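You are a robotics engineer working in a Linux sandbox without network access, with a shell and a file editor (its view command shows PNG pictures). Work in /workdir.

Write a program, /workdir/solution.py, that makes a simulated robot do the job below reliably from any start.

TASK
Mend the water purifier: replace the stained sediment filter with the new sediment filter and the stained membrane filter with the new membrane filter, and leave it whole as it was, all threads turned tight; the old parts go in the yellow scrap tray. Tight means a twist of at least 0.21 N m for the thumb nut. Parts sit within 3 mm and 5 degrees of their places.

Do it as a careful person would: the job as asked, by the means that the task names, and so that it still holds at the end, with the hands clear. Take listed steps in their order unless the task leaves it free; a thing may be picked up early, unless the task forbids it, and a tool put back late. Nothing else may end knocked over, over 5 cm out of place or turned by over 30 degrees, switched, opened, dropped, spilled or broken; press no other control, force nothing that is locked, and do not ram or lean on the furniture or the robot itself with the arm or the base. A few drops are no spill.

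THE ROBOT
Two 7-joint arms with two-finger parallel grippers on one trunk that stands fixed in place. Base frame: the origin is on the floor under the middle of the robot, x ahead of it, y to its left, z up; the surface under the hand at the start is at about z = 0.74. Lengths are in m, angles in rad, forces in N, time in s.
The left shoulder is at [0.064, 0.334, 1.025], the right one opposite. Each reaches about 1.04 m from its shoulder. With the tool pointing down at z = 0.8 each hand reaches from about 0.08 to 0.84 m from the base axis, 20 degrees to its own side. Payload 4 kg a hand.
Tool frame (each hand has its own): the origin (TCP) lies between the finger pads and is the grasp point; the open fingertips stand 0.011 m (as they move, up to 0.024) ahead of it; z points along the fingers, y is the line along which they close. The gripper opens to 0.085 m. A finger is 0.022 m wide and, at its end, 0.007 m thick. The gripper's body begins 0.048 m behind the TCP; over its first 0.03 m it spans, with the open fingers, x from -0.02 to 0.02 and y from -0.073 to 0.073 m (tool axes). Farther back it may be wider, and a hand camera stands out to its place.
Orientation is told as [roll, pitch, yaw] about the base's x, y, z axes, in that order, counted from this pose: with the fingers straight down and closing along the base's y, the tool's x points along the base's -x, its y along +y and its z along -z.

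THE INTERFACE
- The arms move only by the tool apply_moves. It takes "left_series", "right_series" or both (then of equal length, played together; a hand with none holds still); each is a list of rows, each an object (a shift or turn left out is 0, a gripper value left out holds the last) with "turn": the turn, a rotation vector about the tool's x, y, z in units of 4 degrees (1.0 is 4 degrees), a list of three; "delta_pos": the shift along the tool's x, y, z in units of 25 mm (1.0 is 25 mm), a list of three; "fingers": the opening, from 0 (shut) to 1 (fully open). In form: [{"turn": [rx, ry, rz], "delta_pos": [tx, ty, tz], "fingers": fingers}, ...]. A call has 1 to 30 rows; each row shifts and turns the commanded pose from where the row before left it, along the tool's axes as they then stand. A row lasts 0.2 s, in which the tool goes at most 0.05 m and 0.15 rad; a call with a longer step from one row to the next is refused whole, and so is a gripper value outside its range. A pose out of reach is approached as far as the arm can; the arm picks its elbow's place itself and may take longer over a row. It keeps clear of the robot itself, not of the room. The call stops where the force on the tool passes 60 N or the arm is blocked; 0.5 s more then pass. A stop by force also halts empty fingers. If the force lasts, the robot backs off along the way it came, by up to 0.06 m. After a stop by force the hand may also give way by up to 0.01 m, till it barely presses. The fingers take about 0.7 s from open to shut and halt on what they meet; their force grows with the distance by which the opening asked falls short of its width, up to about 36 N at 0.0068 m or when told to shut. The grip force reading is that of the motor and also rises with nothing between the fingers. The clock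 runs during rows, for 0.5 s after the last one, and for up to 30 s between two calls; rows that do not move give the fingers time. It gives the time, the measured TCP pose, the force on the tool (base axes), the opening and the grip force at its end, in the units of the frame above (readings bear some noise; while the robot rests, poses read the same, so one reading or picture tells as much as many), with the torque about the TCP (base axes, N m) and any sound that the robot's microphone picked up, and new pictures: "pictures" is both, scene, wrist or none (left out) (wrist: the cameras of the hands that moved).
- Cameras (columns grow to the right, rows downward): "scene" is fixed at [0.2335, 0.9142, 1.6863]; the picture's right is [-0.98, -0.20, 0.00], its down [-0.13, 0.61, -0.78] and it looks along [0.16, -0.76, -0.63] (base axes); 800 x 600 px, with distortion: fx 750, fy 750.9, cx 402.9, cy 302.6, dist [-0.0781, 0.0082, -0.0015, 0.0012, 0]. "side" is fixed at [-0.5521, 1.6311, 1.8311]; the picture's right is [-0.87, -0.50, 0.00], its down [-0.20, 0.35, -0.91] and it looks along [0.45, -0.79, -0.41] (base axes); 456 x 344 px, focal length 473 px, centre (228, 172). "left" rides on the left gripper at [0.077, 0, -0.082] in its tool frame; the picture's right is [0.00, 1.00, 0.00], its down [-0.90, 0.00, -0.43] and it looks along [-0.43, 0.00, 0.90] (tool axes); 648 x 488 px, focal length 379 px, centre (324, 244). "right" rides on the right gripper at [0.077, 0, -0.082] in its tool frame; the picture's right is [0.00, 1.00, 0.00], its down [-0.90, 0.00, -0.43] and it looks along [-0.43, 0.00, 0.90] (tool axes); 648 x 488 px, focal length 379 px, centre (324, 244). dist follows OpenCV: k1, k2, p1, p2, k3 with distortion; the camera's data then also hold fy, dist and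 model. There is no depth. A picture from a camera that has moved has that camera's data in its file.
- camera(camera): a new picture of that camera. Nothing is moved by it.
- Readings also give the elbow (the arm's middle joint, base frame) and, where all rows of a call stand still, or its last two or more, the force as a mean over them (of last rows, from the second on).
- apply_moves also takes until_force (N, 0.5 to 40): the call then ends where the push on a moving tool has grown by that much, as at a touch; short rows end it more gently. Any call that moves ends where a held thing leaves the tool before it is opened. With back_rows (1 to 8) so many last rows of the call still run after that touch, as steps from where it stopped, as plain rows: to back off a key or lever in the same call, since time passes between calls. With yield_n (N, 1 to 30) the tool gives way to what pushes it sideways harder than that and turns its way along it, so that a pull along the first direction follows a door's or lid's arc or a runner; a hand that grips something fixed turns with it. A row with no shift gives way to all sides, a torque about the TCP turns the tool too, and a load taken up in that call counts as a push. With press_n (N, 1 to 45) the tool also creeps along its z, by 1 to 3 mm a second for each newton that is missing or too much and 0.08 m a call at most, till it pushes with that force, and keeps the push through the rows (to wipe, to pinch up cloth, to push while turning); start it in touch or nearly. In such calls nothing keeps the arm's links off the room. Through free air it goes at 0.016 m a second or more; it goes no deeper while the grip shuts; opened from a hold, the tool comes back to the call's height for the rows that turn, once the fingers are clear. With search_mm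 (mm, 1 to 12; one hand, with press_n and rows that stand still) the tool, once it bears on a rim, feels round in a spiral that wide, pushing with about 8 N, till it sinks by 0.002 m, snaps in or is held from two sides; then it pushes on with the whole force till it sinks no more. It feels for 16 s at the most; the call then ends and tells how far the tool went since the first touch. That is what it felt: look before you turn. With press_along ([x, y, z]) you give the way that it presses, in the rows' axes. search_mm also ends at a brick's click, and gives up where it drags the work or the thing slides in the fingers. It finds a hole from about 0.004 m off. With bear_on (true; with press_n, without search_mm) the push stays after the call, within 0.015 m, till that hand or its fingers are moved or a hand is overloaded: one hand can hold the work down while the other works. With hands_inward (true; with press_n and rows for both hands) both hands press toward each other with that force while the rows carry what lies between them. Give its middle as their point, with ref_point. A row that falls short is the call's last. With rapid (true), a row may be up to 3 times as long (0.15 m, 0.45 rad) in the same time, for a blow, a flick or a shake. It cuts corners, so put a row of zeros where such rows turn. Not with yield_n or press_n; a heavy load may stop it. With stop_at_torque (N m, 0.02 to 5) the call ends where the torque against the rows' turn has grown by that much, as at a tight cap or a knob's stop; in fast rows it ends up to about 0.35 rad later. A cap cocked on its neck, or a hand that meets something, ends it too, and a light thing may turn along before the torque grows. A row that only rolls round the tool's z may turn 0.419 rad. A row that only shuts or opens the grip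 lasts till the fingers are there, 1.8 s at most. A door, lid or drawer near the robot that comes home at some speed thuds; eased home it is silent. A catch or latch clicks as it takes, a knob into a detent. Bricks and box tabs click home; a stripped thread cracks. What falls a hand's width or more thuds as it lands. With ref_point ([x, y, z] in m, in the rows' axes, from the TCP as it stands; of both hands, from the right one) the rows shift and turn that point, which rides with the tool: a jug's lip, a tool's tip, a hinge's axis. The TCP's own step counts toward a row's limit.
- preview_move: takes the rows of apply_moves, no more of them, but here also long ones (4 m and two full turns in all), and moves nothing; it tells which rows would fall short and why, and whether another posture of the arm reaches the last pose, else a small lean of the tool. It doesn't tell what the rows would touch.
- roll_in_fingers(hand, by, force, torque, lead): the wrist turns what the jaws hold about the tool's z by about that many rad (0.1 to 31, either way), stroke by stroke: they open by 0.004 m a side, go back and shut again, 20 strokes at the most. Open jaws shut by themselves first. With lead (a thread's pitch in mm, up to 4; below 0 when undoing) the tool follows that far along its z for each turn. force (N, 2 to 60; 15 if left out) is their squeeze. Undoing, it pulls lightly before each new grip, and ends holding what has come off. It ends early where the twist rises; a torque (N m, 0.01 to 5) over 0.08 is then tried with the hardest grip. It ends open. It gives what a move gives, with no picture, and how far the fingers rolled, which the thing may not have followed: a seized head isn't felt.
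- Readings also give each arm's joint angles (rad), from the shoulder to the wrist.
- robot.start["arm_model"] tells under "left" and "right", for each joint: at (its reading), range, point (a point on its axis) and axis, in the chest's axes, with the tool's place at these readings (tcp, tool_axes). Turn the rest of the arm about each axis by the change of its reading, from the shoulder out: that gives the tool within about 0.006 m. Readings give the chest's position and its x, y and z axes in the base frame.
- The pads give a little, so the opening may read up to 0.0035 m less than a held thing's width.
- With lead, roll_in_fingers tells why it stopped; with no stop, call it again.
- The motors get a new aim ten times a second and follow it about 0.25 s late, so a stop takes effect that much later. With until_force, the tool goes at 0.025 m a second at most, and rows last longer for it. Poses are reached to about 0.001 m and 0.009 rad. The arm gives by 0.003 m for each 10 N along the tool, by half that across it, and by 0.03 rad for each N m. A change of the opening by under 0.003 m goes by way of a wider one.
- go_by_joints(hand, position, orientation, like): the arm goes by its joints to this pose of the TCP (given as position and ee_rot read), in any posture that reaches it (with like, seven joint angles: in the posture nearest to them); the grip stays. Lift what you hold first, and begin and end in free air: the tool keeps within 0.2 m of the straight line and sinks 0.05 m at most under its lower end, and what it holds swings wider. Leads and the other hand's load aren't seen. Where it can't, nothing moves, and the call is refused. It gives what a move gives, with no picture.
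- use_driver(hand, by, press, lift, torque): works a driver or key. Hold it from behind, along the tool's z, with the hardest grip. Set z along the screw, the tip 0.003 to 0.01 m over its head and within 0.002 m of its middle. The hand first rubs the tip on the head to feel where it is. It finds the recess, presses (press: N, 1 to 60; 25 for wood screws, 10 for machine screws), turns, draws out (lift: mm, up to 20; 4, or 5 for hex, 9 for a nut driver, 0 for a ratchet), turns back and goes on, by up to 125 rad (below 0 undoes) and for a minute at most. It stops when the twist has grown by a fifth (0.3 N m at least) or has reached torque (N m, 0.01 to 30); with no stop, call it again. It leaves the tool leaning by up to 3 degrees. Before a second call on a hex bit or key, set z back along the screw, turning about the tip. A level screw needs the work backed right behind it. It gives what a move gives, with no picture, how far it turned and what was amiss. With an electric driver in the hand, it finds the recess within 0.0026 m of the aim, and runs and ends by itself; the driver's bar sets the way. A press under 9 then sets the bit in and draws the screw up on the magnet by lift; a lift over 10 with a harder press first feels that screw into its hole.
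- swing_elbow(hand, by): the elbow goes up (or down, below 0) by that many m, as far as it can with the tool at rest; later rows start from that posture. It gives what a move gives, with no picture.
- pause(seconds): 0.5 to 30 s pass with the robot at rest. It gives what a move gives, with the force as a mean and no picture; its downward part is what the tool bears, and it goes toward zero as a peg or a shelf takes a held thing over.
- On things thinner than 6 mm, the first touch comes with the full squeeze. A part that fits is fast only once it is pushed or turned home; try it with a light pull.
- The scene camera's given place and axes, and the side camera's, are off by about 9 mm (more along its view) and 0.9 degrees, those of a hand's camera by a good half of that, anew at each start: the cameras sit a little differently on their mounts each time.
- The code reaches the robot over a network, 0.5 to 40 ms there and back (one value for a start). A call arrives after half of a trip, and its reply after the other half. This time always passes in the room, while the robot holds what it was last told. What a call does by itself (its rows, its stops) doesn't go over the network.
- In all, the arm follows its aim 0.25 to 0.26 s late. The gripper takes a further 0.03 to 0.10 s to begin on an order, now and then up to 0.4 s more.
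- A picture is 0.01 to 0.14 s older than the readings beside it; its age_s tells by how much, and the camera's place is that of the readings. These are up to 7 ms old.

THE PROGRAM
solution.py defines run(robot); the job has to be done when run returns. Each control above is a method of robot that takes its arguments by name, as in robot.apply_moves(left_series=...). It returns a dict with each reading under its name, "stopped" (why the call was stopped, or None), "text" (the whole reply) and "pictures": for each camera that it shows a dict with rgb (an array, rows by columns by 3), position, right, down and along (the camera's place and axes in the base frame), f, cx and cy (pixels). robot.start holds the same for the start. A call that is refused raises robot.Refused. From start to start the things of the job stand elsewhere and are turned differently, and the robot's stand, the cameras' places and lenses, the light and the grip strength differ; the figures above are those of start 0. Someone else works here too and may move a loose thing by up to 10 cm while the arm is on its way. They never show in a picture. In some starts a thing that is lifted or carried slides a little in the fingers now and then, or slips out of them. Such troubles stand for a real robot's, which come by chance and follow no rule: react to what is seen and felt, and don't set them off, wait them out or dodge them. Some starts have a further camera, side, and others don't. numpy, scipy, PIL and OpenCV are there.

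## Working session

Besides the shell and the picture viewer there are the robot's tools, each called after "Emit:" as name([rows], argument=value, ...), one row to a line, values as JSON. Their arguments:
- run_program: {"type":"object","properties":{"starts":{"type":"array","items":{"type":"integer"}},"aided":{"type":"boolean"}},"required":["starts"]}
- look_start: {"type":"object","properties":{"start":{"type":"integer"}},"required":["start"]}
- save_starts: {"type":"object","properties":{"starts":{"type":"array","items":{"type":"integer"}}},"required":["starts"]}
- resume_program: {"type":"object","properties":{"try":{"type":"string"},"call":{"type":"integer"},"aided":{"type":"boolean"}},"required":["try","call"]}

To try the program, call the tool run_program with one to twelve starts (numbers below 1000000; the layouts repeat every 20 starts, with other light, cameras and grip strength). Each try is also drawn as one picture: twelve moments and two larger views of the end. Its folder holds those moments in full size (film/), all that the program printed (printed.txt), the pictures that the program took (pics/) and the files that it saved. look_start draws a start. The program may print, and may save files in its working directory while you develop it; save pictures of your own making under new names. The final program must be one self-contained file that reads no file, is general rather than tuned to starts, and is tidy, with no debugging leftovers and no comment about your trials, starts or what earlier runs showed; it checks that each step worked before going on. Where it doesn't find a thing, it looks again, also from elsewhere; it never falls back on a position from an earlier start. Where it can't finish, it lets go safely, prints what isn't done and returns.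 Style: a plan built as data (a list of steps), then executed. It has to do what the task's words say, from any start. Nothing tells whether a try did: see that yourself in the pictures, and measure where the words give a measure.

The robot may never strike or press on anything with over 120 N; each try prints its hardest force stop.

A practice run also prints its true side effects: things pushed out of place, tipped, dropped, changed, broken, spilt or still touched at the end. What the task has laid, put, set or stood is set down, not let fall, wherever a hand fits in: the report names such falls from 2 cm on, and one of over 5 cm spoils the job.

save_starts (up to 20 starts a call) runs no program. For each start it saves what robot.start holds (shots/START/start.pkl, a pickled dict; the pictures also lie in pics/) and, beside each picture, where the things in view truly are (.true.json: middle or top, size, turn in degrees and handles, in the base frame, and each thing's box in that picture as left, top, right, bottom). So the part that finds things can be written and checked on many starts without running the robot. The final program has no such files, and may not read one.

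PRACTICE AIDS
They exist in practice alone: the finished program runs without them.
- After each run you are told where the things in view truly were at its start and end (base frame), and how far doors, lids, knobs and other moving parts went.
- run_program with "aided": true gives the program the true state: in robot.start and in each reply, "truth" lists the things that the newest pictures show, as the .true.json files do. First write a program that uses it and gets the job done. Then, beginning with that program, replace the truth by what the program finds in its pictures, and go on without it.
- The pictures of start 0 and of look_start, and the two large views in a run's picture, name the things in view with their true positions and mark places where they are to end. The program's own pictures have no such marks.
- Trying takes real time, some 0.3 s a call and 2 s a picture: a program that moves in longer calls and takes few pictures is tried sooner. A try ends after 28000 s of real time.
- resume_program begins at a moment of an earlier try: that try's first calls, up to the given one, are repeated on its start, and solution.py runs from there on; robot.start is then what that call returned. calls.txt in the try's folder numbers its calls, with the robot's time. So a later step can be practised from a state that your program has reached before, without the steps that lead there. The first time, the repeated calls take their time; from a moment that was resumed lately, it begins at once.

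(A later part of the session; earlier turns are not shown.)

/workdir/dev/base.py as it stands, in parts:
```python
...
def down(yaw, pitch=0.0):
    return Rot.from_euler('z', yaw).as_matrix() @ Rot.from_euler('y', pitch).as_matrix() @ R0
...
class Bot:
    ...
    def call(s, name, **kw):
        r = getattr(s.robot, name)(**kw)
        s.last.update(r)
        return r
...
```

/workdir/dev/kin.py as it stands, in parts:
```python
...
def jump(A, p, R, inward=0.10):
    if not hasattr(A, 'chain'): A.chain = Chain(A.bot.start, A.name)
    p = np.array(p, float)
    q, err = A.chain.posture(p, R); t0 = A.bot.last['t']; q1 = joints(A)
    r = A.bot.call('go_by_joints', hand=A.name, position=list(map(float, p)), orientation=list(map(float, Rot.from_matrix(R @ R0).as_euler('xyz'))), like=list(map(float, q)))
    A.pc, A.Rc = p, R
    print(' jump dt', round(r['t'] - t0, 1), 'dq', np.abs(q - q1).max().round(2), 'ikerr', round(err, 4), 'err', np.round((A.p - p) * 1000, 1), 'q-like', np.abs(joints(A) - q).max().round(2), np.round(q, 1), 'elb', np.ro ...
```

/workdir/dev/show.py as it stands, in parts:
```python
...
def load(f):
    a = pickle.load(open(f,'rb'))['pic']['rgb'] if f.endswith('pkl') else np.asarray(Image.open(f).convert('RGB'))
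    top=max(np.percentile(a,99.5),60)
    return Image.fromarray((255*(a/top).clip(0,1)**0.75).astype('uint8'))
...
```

```bash
cd /workdir; ls; ls dev runs; cat dev/base.py; cat dev/kin.py; cat dev/show.py; cat dev/last.sh
```

```text
dev
pics
runs
shots
solution.py
start0
dev:
base.py
e1.py
e10.py
e2.py
e3.py
e4.py
e5.py
e6.py
e7.py
e8.py
e9.py
kin.py
last.sh
mont.py
show.py

runs:
002_start0
003_start0
004_start0
005_start0
006_start0
007_start0
008_start0
009_start12
010_start0
011_start0
import numpy as np, cv2, pickle, time
from scipy.spatial.transform import Rotation as Rot
np.set_printoptions(suppress=True, linewidth=200)
R0 = np.diag([-1.0, 1.0, -1.0])
def down(yaw, pitch=0.0):
    return Rot.from_euler('z', yaw).as_matrix() @ Rot.from_euler('y', pitch).as_matrix() @ R0
class Arm:
    def __init__(s, bot, name):
        s.bot, s.name = bot, name
        s.sync()
    def sync(s): s.pc, s.Rc = s.p, s.R
    @property
    def p(s): return np.array(s.bot.last[s.name + '_position'], float)
    @property
    def R(s): return Rot.from_euler('xyz', s.bot.last[s.name + '_ee_rot']).as_matrix() @ R0
    @property
    def f(s): return np.array(s.bot.last[s.name + '_wrist_force'], float)
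    @property
    def w(s): return s.bot.last[s.name + '_gripper_width']
    def st(s):
        L = s.bot.last
        return f"p {np.round(s.p*1000,1)} rot {L[s.name+'_ee_rot']} F {s.f} M {L[s.name+'_moment']} w {s.w} j7 {L[s.name+'_joint angles'][6]} elb {np.round(L[s.name+'_elbow'],2)}"
    def rows(s, p, R, step=0.03, turn=0.12, fingers=None):
        p0, Rs = s.pc, s.Rc
        rv = Rot.from_matrix(Rs.T @ R).as_rotvec()
        n = int(max(1, np.ceil(np.linalg.norm(p - p0) / step), np.ceil(np.linalg.norm(rv) / turn)))
        out = []
        for i in range(n):
            Ri = Rs @ Rot.from_rotvec(rv * i / n).as_matrix()
            r = dict(delta_pos=list(map(float, Ri.T @ (p - p0) / n / 0.025)), turn=list(map(float, rv / n / np.radians(4))))
            if fingers is not None: r['fingers'] = fingers / 0.085
            out.append(r)
        return out
    def play(s, rows, **kw):
        for i in range(0, len(rows), 30):
            r = s.bot.call('apply_moves', **{s.name + '_series': rows[i:i + 30]}, **kw)
            if r['stopped']: break
        return r
    def go(s, p, R=None, step=0.03, turn=0.12, fingers=None, quiet=False, **kw):
        p = np.array(p, float); R = s.Rc if R is None else R
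        r = s.play(s.rows(p, R, step, turn, fingers), **kw)
        s.pc, s.Rc = p, R
        if r['stopped'] or 'press_n' in kw: s.sync()
        if not quiet or extra(r): print(' go', s.st(), extra(r))
        return r
    def q(s, *a, **k): return s.go(*a, quiet=True, **k)
    def press(s, n, rows=3, **kw):
        r = s.play([{}] * rows, press_n=n, **kw); s.sync()
        print(' press', n, s.st(), extra(r)); return r
    def roll(s, by, **kw):
        r = s.bot.call('roll_in_fingers', hand=s.name, by=by, **kw); s.sync()
        print(' roll', by, s.st(), extra(r)); return r
    def grip(s, w):
        r = s.play([dict(fingers=float(w / 0.085))])
        print(' grip', s.w, r[s.name + '_gripper_force'], s.f, extra(r))
        return r
    def shot(s, tag, show=None):
        r = s.bot.robot.camera(camera=s.name)
        pic = r['pictures'][s.name]
        pickle.dump(dict(pic=pic, p=s.p, R=s.R, truth=r.get('truth'), w=s.w), open(f'shot_{tag}.pkl', 'wb'))
        if show: print('  TRUE', [(x['name'], x['centre'], x['yaw'], x['tilt']) for x in r['truth'] if show in x['name']])
        return r
def extra(r):
    return [l for l in r['text'].split('\n') if not l.startswith(('left_', 'right_', 'chest', 't:', 'hardest')) and 'joints allow' not in l]
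class Bot:
    def __init__(s, robot):
        s.robot = robot; s.last = dict(robot.start); s.start = robot.start
        s.left, s.right = Arm(s, 'left'), Arm(s, 'right')
    def call(s, name, **kw):
        r = getattr(s.robot, name)(**kw)
        s.last.update(r)
        return r
def truth(r, name):
    return [x for x in r['truth'] if x['name'] == name]
c = np.array([0.449, -0.055]); a = np.radians(-128.2)
u = np.array([np.cos(a), np.sin(a), 0]); v = np.array([-u[1], u[0], 0])
def P(x, y, z): return np.array([c[0], c[1], 0]) + u * x + v * y + [0, 0, z]
def up(p, z): return np.array([p[0], p[1], z])
def spin(A, by, dz=0.0, rate=0.4, **kw):
    """by: yaw change (ccw from above)"""
    n = int(np.ceil(abs(by) / rate))
    rows = [dict(turn=[0, 0, float(-by / n / np.radians(4))], delta_pos=[0, 0, float(-dz / n / 0.025)]) for _ in range(n)]
    t0 = A.bot.last['t']
    r = A.play(rows, **kw)
    A.pc = A.pc + [0, 0, dz]; A.Rc = Rot.from_euler('z', by).as_matrix() @ A.Rc
    if r['stopped'] or 'press_n' in kw: A.sync()
    print(' spin', round(by, 2), 'dt', round(r['t'] - t0, 1), A.st(), extra(r))
    return r
from scipy.optimize import least_squares
class Chain:
    """The arm's kinematics, from robot.start['arm_model']."""
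    def __init__(self, start, name):
        m = start['arm_model'][name]
        self.side = 1.0 if name == 'left' else -1.0
        self.at, self.range = np.array(m['at']), np.array(m['range'])
        self.point = np.array(m['point']) + start['chest position']
        self.axis = np.array(m['axis']) / np.linalg.norm(m['axis'], axis=1)[:, None]
        self.tcp = np.array(m['tcp']) + start['chest position']
        self.tool = Rot.from_matrix(np.array(m['tool_axes']).T).as_matrix()
        self.shoulder = self.point[1]
    def forward(self, q):
        R, t, pts, axs = np.eye(3), np.zeros(3), [], []
        turns = Rot.from_rotvec(self.axis * (q - self.at)[:, None]).as_matrix()
        for point, axis, T in zip(self.point, self.axis, turns):
            pts.append(R @ point + t); axs.append(R @ axis)
            t = t + R @ (point - T @ point); R = R @ T
        return R @ self.tcp + t, R @ self.tool, np.array(pts), np.array(axs)
    def follow(self, q, p, R, its=30):
        for _ in range(its):
            tp, tR, pts, axs = self.forward(q)
            e = np.r_[p - tp, Rot.from_matrix(R @ tR.T).as_rotvec()]
            if np.abs(e).max() < 1e-4: break
            J = np.r_[np.cross(axs, tp - pts).T, axs.T]
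            q = q + J.T @ np.linalg.solve(J @ J.T + 1e-4 * np.eye(6), e)
        return q
    def posture(self, p, R):
        """Joint angles for a tool pose, with the elbow high and leaning to the left; and the miss in metres."""
        _, _, pts, _ = self.forward(self.at)
        upper, fore = np.linalg.norm(pts[3] - pts[1]), np.linalg.norm(pts[5] - pts[3])
        reach = p - R[:, 2] * np.linalg.norm(self.tcp - pts[5]) - self.shoulder
        d = min(np.linalg.norm(reach), upper + fore - 0.002)
        n = reach / np.linalg.norm(reach)
        along = (upper ** 2 - fore ** 2 + d ** 2) / (2 * d)
        left = np.cross([0, 0, 1.0], n); left /= np.linalg.norm(left)
        for lean in np.arange(0.3, 1.0, 0.05):
            elbow = along * n + np.sqrt(upper ** 2 - along ** 2) * (np.cos(lean) * np.cross(n, left) + np.sin(lean) * left)
            if self.side > 0 or elbow[1] > 0.12: break
        heading = np.arctan2(elbow[1], elbow[0])
        q = np.array([-self.side * heading, np.arccos(elbow[2] / upper), 0, 1.3, 0, 1.4, 0.0])
        q[2] = -self.side * (heading - np.arctan2(*(reach - elbow)[1::-1]))
        _, tR, _, axs = self.forward(q)
        q[6] = Rot.from_matrix(R @ tR.T).as_rotvec() @ axs[6]
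        def cost(q):
            tp, tR, pts, _ = self.forward(q)
            over = np.maximum(0, np.abs(q - self.range.mean(1)) - np.ptp(self.range, axis=1) / 2 + 0.08)
            return np.r_[100 * (tp - p), 30 * Rot.from_matrix(R @ tR.T).as_rotvec(), 10 * over, pts[3] - self.shoulder - elbow]
        q = least_squares(cost, q, max_nfev=40).x
        return q, np.linalg.norm(self.forward(q)[0] - p)
def joints(A): return np.array(A.bot.last[A.name + '_joint angles'])
def jump(A, p, R, inward=0.10):
    if not hasattr(A, 'chain'): A.chain = Chain(A.bot.start, A.name)
    p = np.array(p, float)
    q, err = A.chain.posture(p, R); t0 = A.bot.last['t']; q1 = joints(A)
    r = A.bot.call('go_by_joints', hand=A.name, position=list(map(float, p)), orientation=list(map(float, Rot.from_matrix(R @ R0).as_euler('xyz'))), like=list(map(float, q)))
    A.pc, A.Rc = p, R
    print(' jump dt', round(r['t'] - t0, 1), 'dq', np.abs(q - q1).max().round(2), 'ikerr', round(err, 4), 'err', np.round((A.p - p) * 1000, 1), 'q-like', np.abs(joints(A) - q).max().round(2), np.round(q, 1), 'elb', np.round(r[A.name + '_elbow'], 2), extra(r))
import sys, pickle, numpy as np
from PIL import Image
# show.py out cols scale files(pkl or png)...
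out, cols, sc, files = sys.argv[1], int(sys.argv[2]), float(sys.argv[3]), sys.argv[4:]
def load(f):
    a = pickle.load(open(f,'rb'))['pic']['rgb'] if f.endswith('pkl') else np.asarray(Image.open(f).convert('RGB'))
    top=max(np.percentile(a,99.5),60)
    return Image.fromarray((255*(a/top).clip(0,1)**0.75).astype('uint8'))
ims=[load(f) for f in files]
ims=[i.resize((int(i.width*sc),int(i.height*sc)),Image.LANCZOS) for i in ims]
w=max(i.width for i in ims); h=max(i.height for i in ims)
W=Image.new('RGB',(w*cols,h*((len(ims)+cols-1)//cols)))
for n,i in enumerate(ims): W.paste(i,((n%cols)*w,(n//cols)*h))
W.save(out)
cd /workdir; R=$(ls -d runs/* | tail -1); echo $R; cat $R/printed.txt | sed "s/; the commanded pose now.*//; s/the force on the tool changed by as much as was asked/TOUCH/" | cut -c1-${1:-260}; tail -1 $R/calls.txt | cut -c1-200; date
```

```bash
cd /workdir; python3 dev/show.py pics/m1.png 2 1.0 shots/0/pics/000_scene.png shots/0/pics/000_right.png shots/0/pics/000_left.png runs/002_start0/shot_a.pkl; python3 - <<'E'
import pickle,json
s=pickle.load(open('shots/0/start.pkl','rb'))
print(s.keys())
print({k:(v if k!='rgb' else v.shape) for k,v in s['pictures']['scene'].items()})
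print({k:(v if k!='rgb' else v.shape) for k,v in s['pictures']['right'].items()})
t=json.load(open('shots/0/pics/000_scene.true.json'))
print(type(t), t.keys() if isinstance(t,dict) else '')
for x in (t if isinstance(t,list) else t.get('things',t)): print(x)
print(s['arm_model']['right'])
E
```

```text
dict_keys(['stopped', 'text', 't', 'left_position', 'left_ee_rot', 'left_wrist_force', 'left_moment', 'left_gripper_width', 'left_gripper_force', 'left_joint angles', 'left_elbow', 'right_position', 'right_ee_rot', 'right_wrist_force', 'right_moment', 'right_gripper_width', 'right_gripper_force', 'right_joint angles', 'right_elbow', 'chest position', 'chest axes', 'pictures', 'arm_model'])
{'position': array([0.2335, 0.9142, 1.6863]), 'right': array([-0.9796, -0.2008,  0.    ]), 'down': array([-0.1255,  0.6125, -0.7804]), 'along': array([ 0.1567, -0.7645, -0.6253]), 'f': 750.0, 'cx': 402.9, 'cy': 302.6, 'fy': 750.9, 'dist': array([-0.0781,  0.0082, -0.0015,  0.0012,  0.    ]), 'model': 'radial', 'age_s': 0.096, 'rgb': (600, 800, 3)}
{'position': array([ 0.2972, -0.2661,  1.2392]), 'right': array([ 8.e-04,  1.e+00, -4.e-04]), 'down': array([ 9.032e-01, -6.000e-04,  4.293e-01]), 'along': array([ 4.293e-01, -7.000e-04, -9.032e-01]), 'f': 379.2, 'cx': 324.0, 'cy': 244.0, 'age_s': 0.05, 'rgb': (488, 648, 3)}
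<class 'dict'> dict_keys(['time_s', 'things'])
{'name': 'purifier base', 'centre': [0.449, -0.055, 0.829], 'size': [0.36, 0.11, 0.179], 'yaw': -128.0, 'tilt': 0, 'foot_top_z': [0.74, 0.919], 'box': [280, 254, 474, 434]}
{'name': 'sediment filter', 'centre': [0.43, 0.191, 0.816], 'size': [0.052, 0.052, 0.152], 'yaw': -139.0, 'tilt': 0, 'foot_top_z': [0.74, 0.892], 'box': [338, 411, 376, 493]}
{'name': 'carbon filter', 'centre': [0.473, -0.025, 0.846], 'size': [0.052, 0.052, 0.152], 'yaw': -128.0, 'tilt': 0, 'foot_top_z': [0.77, 0.922], 'box': [347, 304, 379, 370]}
{'name': 'membrane filter', 'centre': [0.532, 0.203, 0.816], 'size': [0.052, 0.052, 0.152], 'yaw': -15.0, 'tilt': 0, 'foot_top_z': [0.74, 0.892], 'box': [269, 406, 311, 488]}
{'name': 'polishing filter', 'centre': [0.379, -0.144, 0.846], 'size': [0.052, 0.052, 0.152], 'yaw': -128.0, 'tilt': 0, 'foot_top_z': [0.77, 0.922], 'box': [416, 269, 446, 332]}
{'name': 'clamp plate', 'centre': [0.449, -0.055, 0.912], 'size': [0.35, 0.048, 0.034], 'yaw': -128.0, 'tilt': 0, 'foot_top_z': [0.895, 0.929], 'box': [284, 255, 465, 356]}
{'name': 'link pipe', 'centre': [0.496, 0.005, 0.923], 'size': [0.095, 0.019, 0.031], 'yaw': -128.0, 'tilt': 0, 'foot_top_z': [0.908, 0.939], 'box': [317, 288, 368, 329]}
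{'name': 'link pipe', 'centre': [0.402, -0.115, 0.923], 'size': [0.095, 0.019, 0.031], 'yaw': -128.0, 'tilt': 0, 'foot_top_z': [0.908, 0.939], 'box': [392, 253, 437, 291]}
{'name': 'thumb nut', 'centre': [0.548, 0.071, 0.914], 'size': [0.03, 0.03, 0.018], 'yaw': -128.0, 'tilt': 0, 'foot_top_z': [0.905, 0.923], 'box': [290, 324, 310, 343]}
{'name': 'thumb nut', 'centre': [0.35, -0.181, 0.914], 'size': [0.03, 0.03, 0.018], 'yaw': -128.0, 'tilt': 0, 'foot_top_z': [0.905, 0.923], 'box': [442, 249, 460, 265]}
{'name': 'stained sediment filter', 'centre': [0.52, 0.035, 0.846], 'size': [0.052, 0.052, 0.152], 'yaw': -128.0, 'tilt': 0, 'foot_top_z': [0.77, 0.922], 'box': [310, 324, 344, 390]}
{'name': 'stained membrane filter', 'centre': [0.426, -0.085, 0.846], 'size': [0.052, 0.052, 0.152], 'yaw': -128.0, 'tilt': 0, 'foot_top_z': [0.77, 0.922], 'box': [383, 287, 413, 351]}
{'name': 'scrap', 'top': [0.482, -0.359, 0.744], 'size': [0.144, 0.194], 'yaw': -97.0}
{'name': 'yellow scrap tray', 'centre': [0.482, -0.359, 0.762], 'size': [0.15, 0.2, 0.045], 'yaw': -97.0, 'tilt': 0, 'foot_top_z': [0.74, 0.785], 'box': [341, 225, 453, 287]}
{'at': [0.0391, 0.02251, -0.1604, 1.47742, 0.00367, 1.64201, 2.94228], 'range': [[-3.05433, 3.05433], [-2.19911, 2.19911], [-3.05433, 3.05433], [0.03491, 2.53073], [-3.05433, 3.05433], [-2.04204, 2.04204], [-3.05433, 3.05433]], 'point': [[0.06, -0.33, -0.1284], [0.0602, -0.3354, 0.0], [0.0652, -0.3416, 0.2103], [0.0687, -0.3351, 0.4207], [0.2712, -0.2877, 0.4355], [0.3748, -0.2666, 0.443], [0.3747, -0.2665, 0.2756]], 'axis': [[0.0, 0.0, 1.0], [-0.0392, 0.9992, 0.0], [-0.0226, -0.0009, -0.9997], [-0.1982, 0.9802, 0.0036], [-0.9777, -0.1975, -0.071], [-0.198, 0.9802, 0.0], [0.0, 0.0, 1.0]], 'slides': [False, False, False, False, False, False, False], 'tcp':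 [0.3747, -0.2665, 0.1335], 'tool_axes': [[-1.0, 0.0001, 0.0], [0.0001, 1.0, 0.0], [0.0, 0.0, -1.0]]}
```

View /workdir/pics/m1.png

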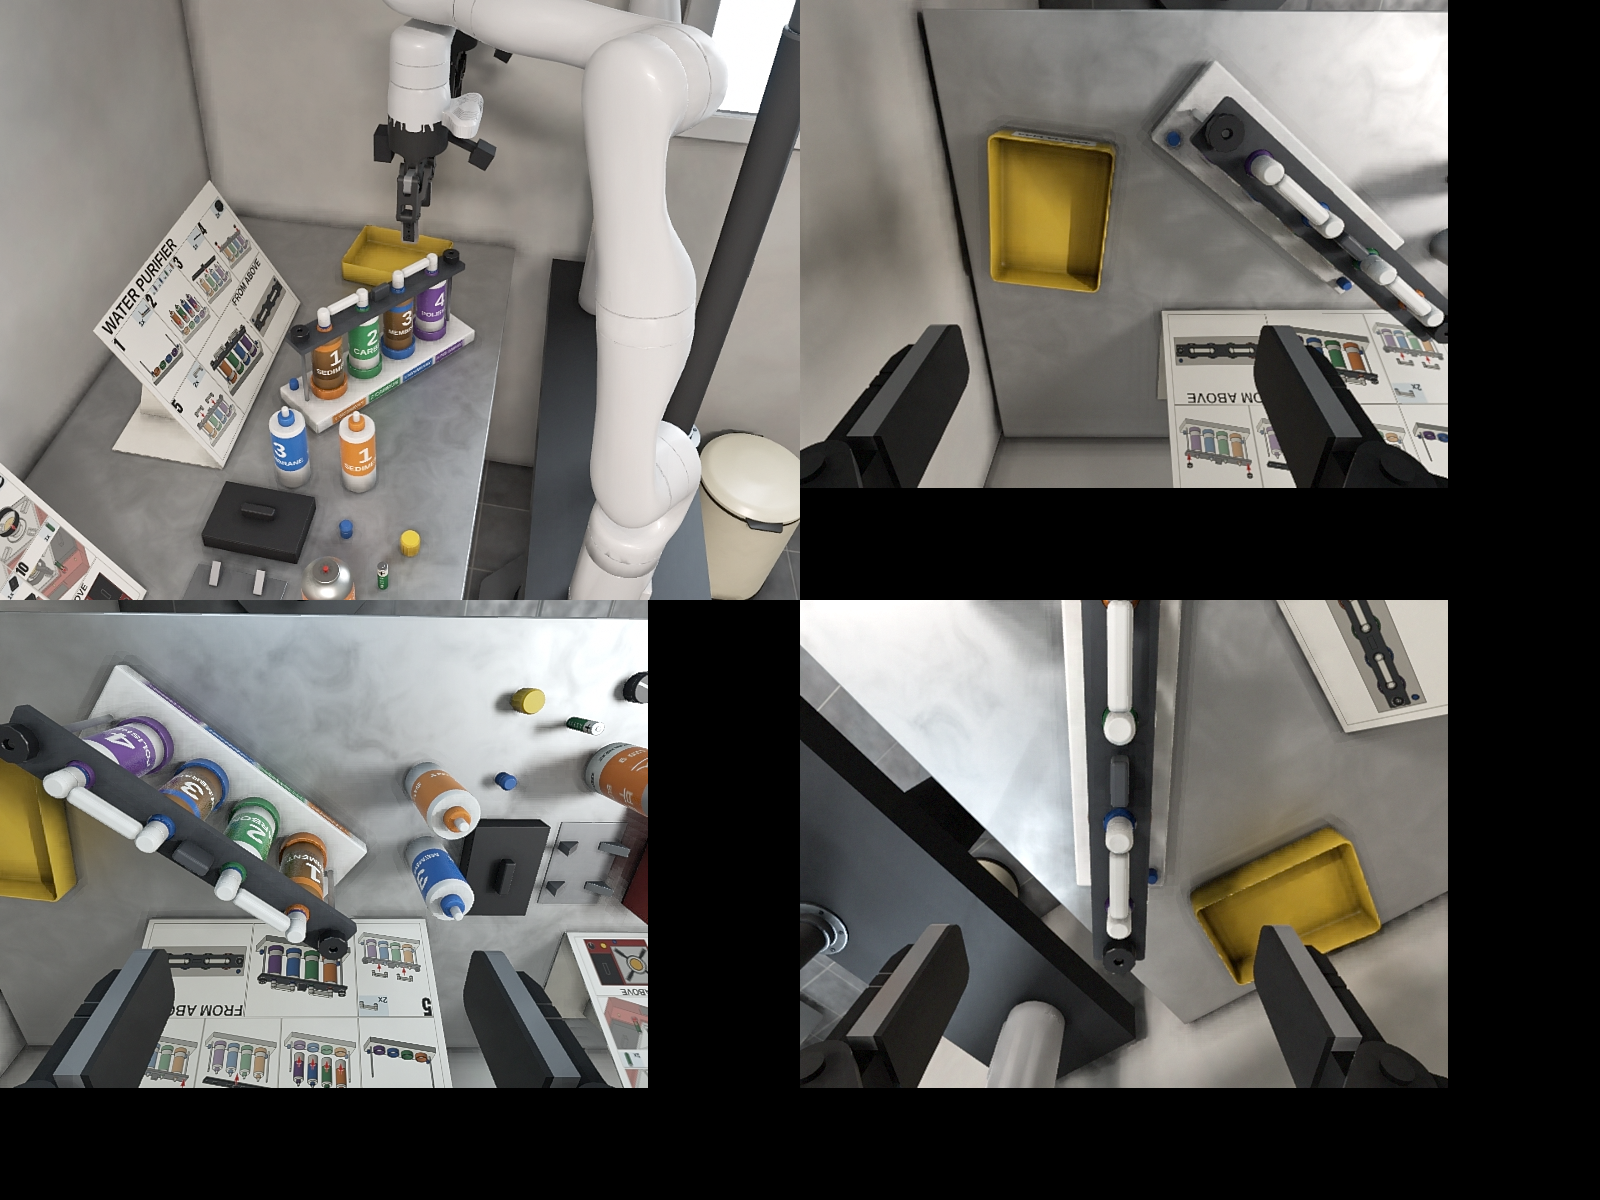

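```bash
cd /workdir; python3 dev/show.py pics/m1.png 5 0.5 $(for i in $(seq 0 19); do echo shots/$i/pics/000_scene.png; done); python3 dev/show.py pics/m2.png 5 0.6 $(for i in $(seq 0 19); do echo shots/$i/pics/000_left.png; done); python3 - <<'E'
import pickle,json,numpy as np
for i in range(20):
    s=pickle.load(open(f'shots/{i}/start.pkl','rb'))
    T={}
    for c in ['scene','left','right','side']:
        try:
            for x in json.load(open(f'shots/{i}/pics/000_{c}.true.json'))['things']: T[x['name']]=x
        except FileNotFoundError: pass
    g=lambda n:(T[n]['centre'][:2] if n in T else None)
    print(i,'P',g('purifier base'),T['purifier base']['yaw'],'S',g('sediment filter'),'M',g('membrane filter'),'T',g('yellow scrap tray'),T.get('yellow scrap tray',{}).get('yaw'),'L',np.round(s['left_position'],2),'R',np.round(s['right_position'],2),np.round(s['chest position'],2), 'side' in s['pictures'])
E
```

```text
0 P [0.449, -0.055] -128.0 S [0.43, 0.191] M [0.532, 0.203] T [0.482, -0.359] -97.0 L [0.37 0.06 1.15] R [ 0.37 -0.27  1.16] [-0.    0.    1.02] True
1 P [0.518, -0.078] -156.0 S [0.366, 0.105] M [0.513, 0.149] T [0.489, -0.3] -85.0 L [0.37 0.06 1.15] R [ 0.4  -0.22  1.13] [0.   0.   1.02] True
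2 P [0.42, -0.062] -86.0 S [0.584, -0.053] M [0.607, 0.123] T None None L [0.36 0.1  1.17] R [ 0.38 -0.25  1.19] [0.   0.   1.02] True
3 P [0.463, -0.13] -131.0 S [0.257, -0.034] M [0.304, 0.128] T [0.467, -0.42] -95.0 L [0.45 0.07 1.12] R [ 0.4  -0.37  1.16] [0.   0.   1.02] True
4 P [0.52, -0.16] -105.0 S [0.364, -0.157] M [0.33, -0.006] T None None L [0.54 0.03 1.11] R [ 0.35 -0.3   1.21] [-0.    0.    1.02] True
5 P [0.491, -0.079] -97.0 S [0.41, 0.231] M [0.593, 0.203] T [0.485, -0.368] -83.0 L [0.45 0.09 1.11] R [ 0.39 -0.24  1.14] [-0.   -0.    1.02] True
6 P [0.57, -0.176] -58.0 S [0.365, -0.027] M [0.599, 0.056] T None None L [0.54 0.03 1.08] R [ 0.41 -0.36  1.14] [-0.   -0.    1.02] True
7 P [0.479, -0.105] -131.0 S [0.467, 0.116] M [0.507, 0.203] T [0.425, -0.392] -92.0 L [0.54 0.05 1.08] R [ 0.41 -0.35  1.17] [ 0.   -0.    1.02] True
8 P [0.432, -0.001] -87.0 S [0.273, 0.015] M [0.598, -0.09] T None None L [0.44 0.13 1.08] R [ 0.35 -0.13  1.19] [0.   0.   1.02] True
9 P [0.413, -0.071] -59.0 S [0.354, 0.172] M [0.46, 0.204] T [0.488, -0.367] -102.0 L [0.37 0.09 1.14] R [ 0.42 -0.35  1.15] [ 0.   -0.    1.02] True
10 P [0.528, -0.059] -123.0 S [0.373, 0.222] M [0.333, -0.123] T None None L [0.44 0.15 1.11] R [ 0.41 -0.2   1.12] [0.   0.   1.02] True
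11 P [0.458, -0.09] -96.0 S [0.327, -0.145] M [0.288, 0.173] T [0.413, -0.397] -89.0 L [0.37 0.07 1.14] R [ 0.35 -0.3   1.18] [-0.    0.    1.02] True
12 P [0.377, -0.205] -90.0 S [0.577, -0.163] M [0.58, -0.051] T None None L [ 0.46 -0.03  1.16] R [ 0.33 -0.43  1.2 ] [-0.    0.    1.02] True
13 P [0.506, -0.091] -88.0 S [0.469, 0.183] M [0.337, -0.007] T None None L [0.36 0.11 1.19] R [ 0.4  -0.23  1.16] [-0.    0.    1.02] True
14 P [0.444, -0.081] -47.0 S [0.321, 0.194] M [0.433, 0.149] T [0.425, -0.369] -107.0 L [0.45 0.09 1.11] R [ 0.45 -0.36  1.14] [ 0.   -0.    1.02] True
15 P [0.513, -0.142] -99.0 S [0.396, 0.141] M [0.528, 0.111] T [0.375, -0.441] -94.0 L [0.45 0.07 1.12] R [ 0.42 -0.34  1.15] [-0.   -0.    1.02] True
16 P [0.436, -0.045] -44.0 S [0.577, 0.187] M [0.469, 0.19] T None None L [0.44 0.12 1.11] R [ 0.41 -0.21  1.14] [-0.    0.    1.02] True
17 P [0.417, -0.138] -85.0 S [0.302, 0.134] M [0.572, 0.082] T [0.4, -0.422] -86.0 L [0.46 0.03 1.15] R [ 0.46 -0.46  1.13] [0.   0.   1.02] True
18 P [0.414, -0.114] -80.0 S [0.611, -0.123] M [0.421, 0.128] T None None L [0.37 0.06 1.18] R [ 0.38 -0.26  1.16] [-0.    0.    1.02] True
19 P [0.512, -0.04] -101.0 S [0.327, 0.017] M [0.351, 0.204] T None None L [0.44 0.12 1.11] R [ 0.34 -0.17  1.2 ] [0.   0.   1.02] True
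```

View /workdir/pics/m1.png

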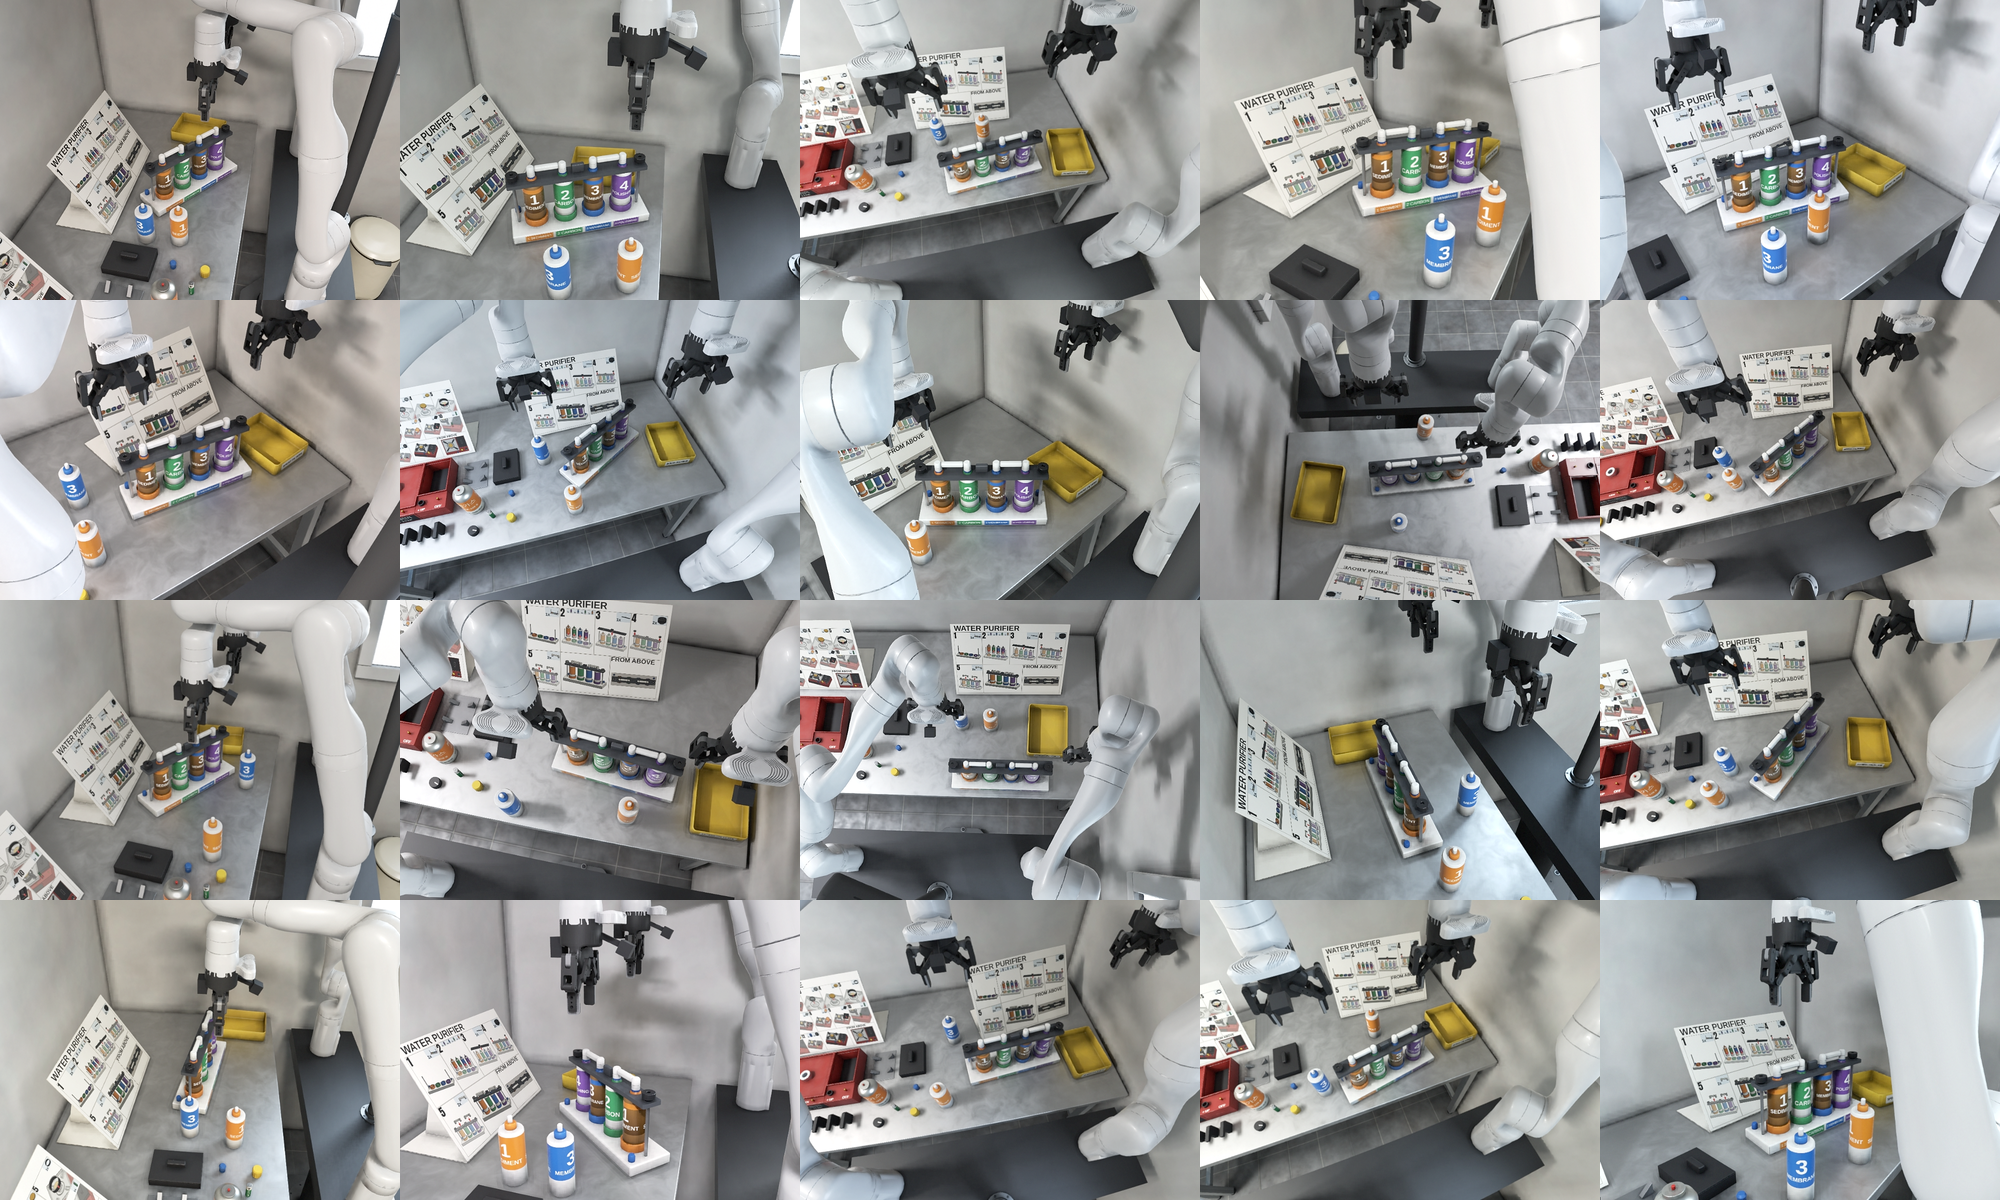

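View /workdir/pics/m2.png

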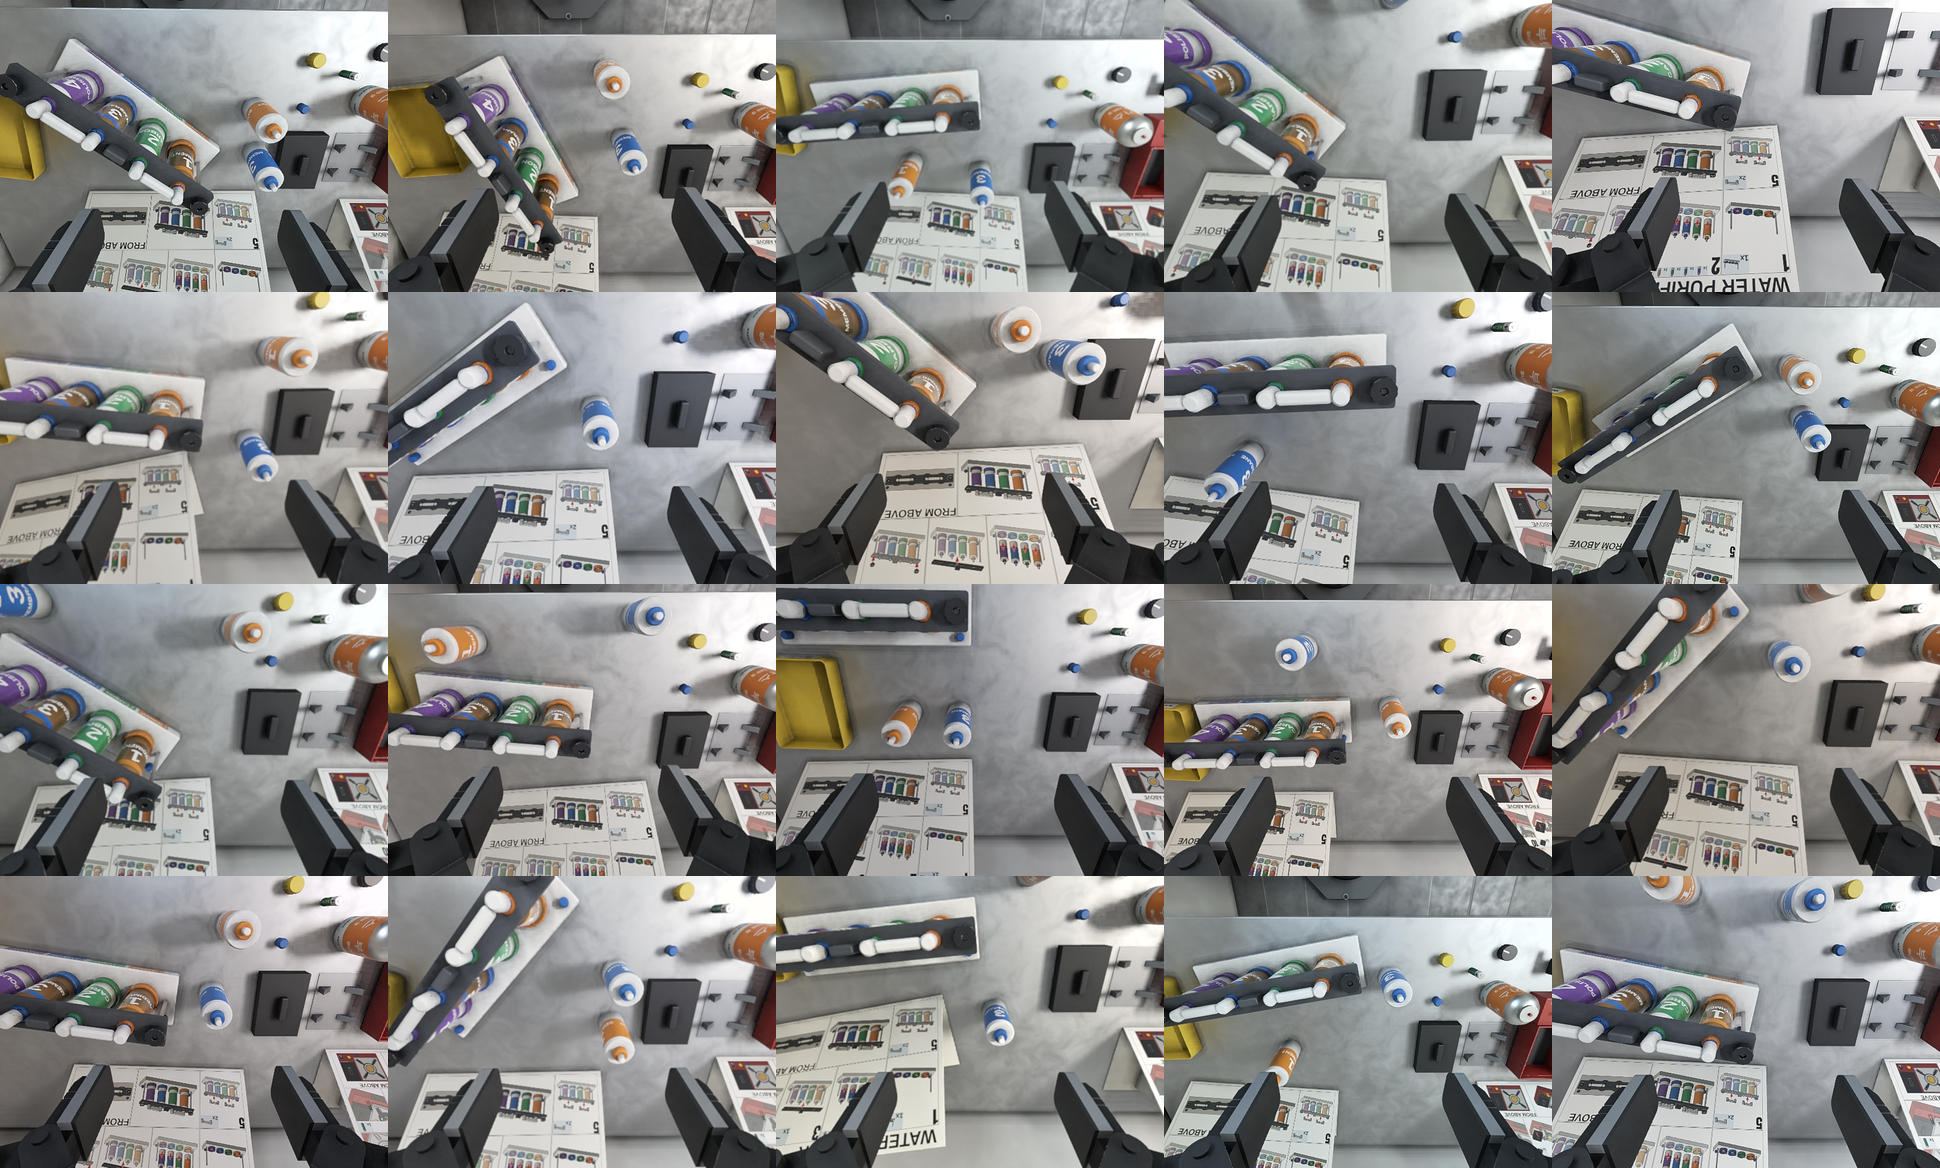

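```bash
cd /workdir; df -h . | tail -1; ls runs/011_start0 runs/011_start0/pics | head -40; cat runs/011_start0/pics/*right.json | head -c 700; echo; cat > dev/e12.py <<'E'
def run(robot):
    B = Bot(robot); L, R = B.left, B.right
    T = {}
    def shot(A, tag):
        B.call('pause', seconds=0.5)
        r = A.shot(tag)
        for x in r['truth']: T[x['name']] = x
    for x in robot.start['truth']: T[x['name']] = x
    jump(R, (0.34, -0.28, 1.22), down(0)); shot(R, 'R1')
    jump(L, (0.30, 0.15, 1.22), down(0)); shot(L, 'L1')
    jump(L, (0.58, 0.15, 1.12), down(0)); shot(L, 'L2')
    c = np.array(T['purifier base']['centre']); c[2] = 1.07
    jump(L, (0.33, 0.42, 1.18), down(0))
    jump(R, (0.58, -0.28, 1.12), down(0)); shot(R, 'R2')
    jump(R, (0.32, -0.03, 1.22), down(0)); shot(R, 'R3')
    jump(R, (0.56, -0.05, 1.12), down(0)); shot(R, 'R4')
    for k, y in enumerate((0, -90, -180, -270)):
        jump(R, c, down(np.radians(y))); shot(R, f'C{k}')
    print('end t', B.last['t'])
E
cat dev/base.py dev/kin.py dev/e12.py > solution.py
```

```text
/dev/vda        252G  1.7G   80G   2% /
runs/011_start0:
calls.txt
film
film.png
pics
printed.txt
shot_no0.pkl
shot_no1.pkl
shot_nq0.pkl
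solution.py

runs/011_start0/pics:
215_right.json
215_right.png
264_right.json
264_right.png
275_right.json
275_right.png
{"position": [0.2765, -0.1572, 1.0197], "right": [0.3008, 0.9537, -0.0018], "down": [0.8613, -0.2709, 0.43], "along": [0.4096, -0.1309, -0.9029], "f": 379.2, "cx": 324.0, "cy": 244.0, "age_s": 0.034}{"position": [0.378, -0.1127, 1.0786], "right": [0.917, -0.3978, 0.0309], "down": [-0.3687, -0.8149, 0.4471], "along": [-0.1528, -0.4214, -0.894], "f": 379.2, "cx": 324.0, "cy": 244.0, "age_s": 0.029}{"position": [0.4708, 0.0913, 1.0256], "right": [0.2956, 0.955, 0.0253], "down": [0.854, -0.276, 0.441], "along": [0.4281, -0.1088, -0.8972], "f": 379.2, "cx": 324.0, "cy": 244.0, "age_s": 0.033}
```

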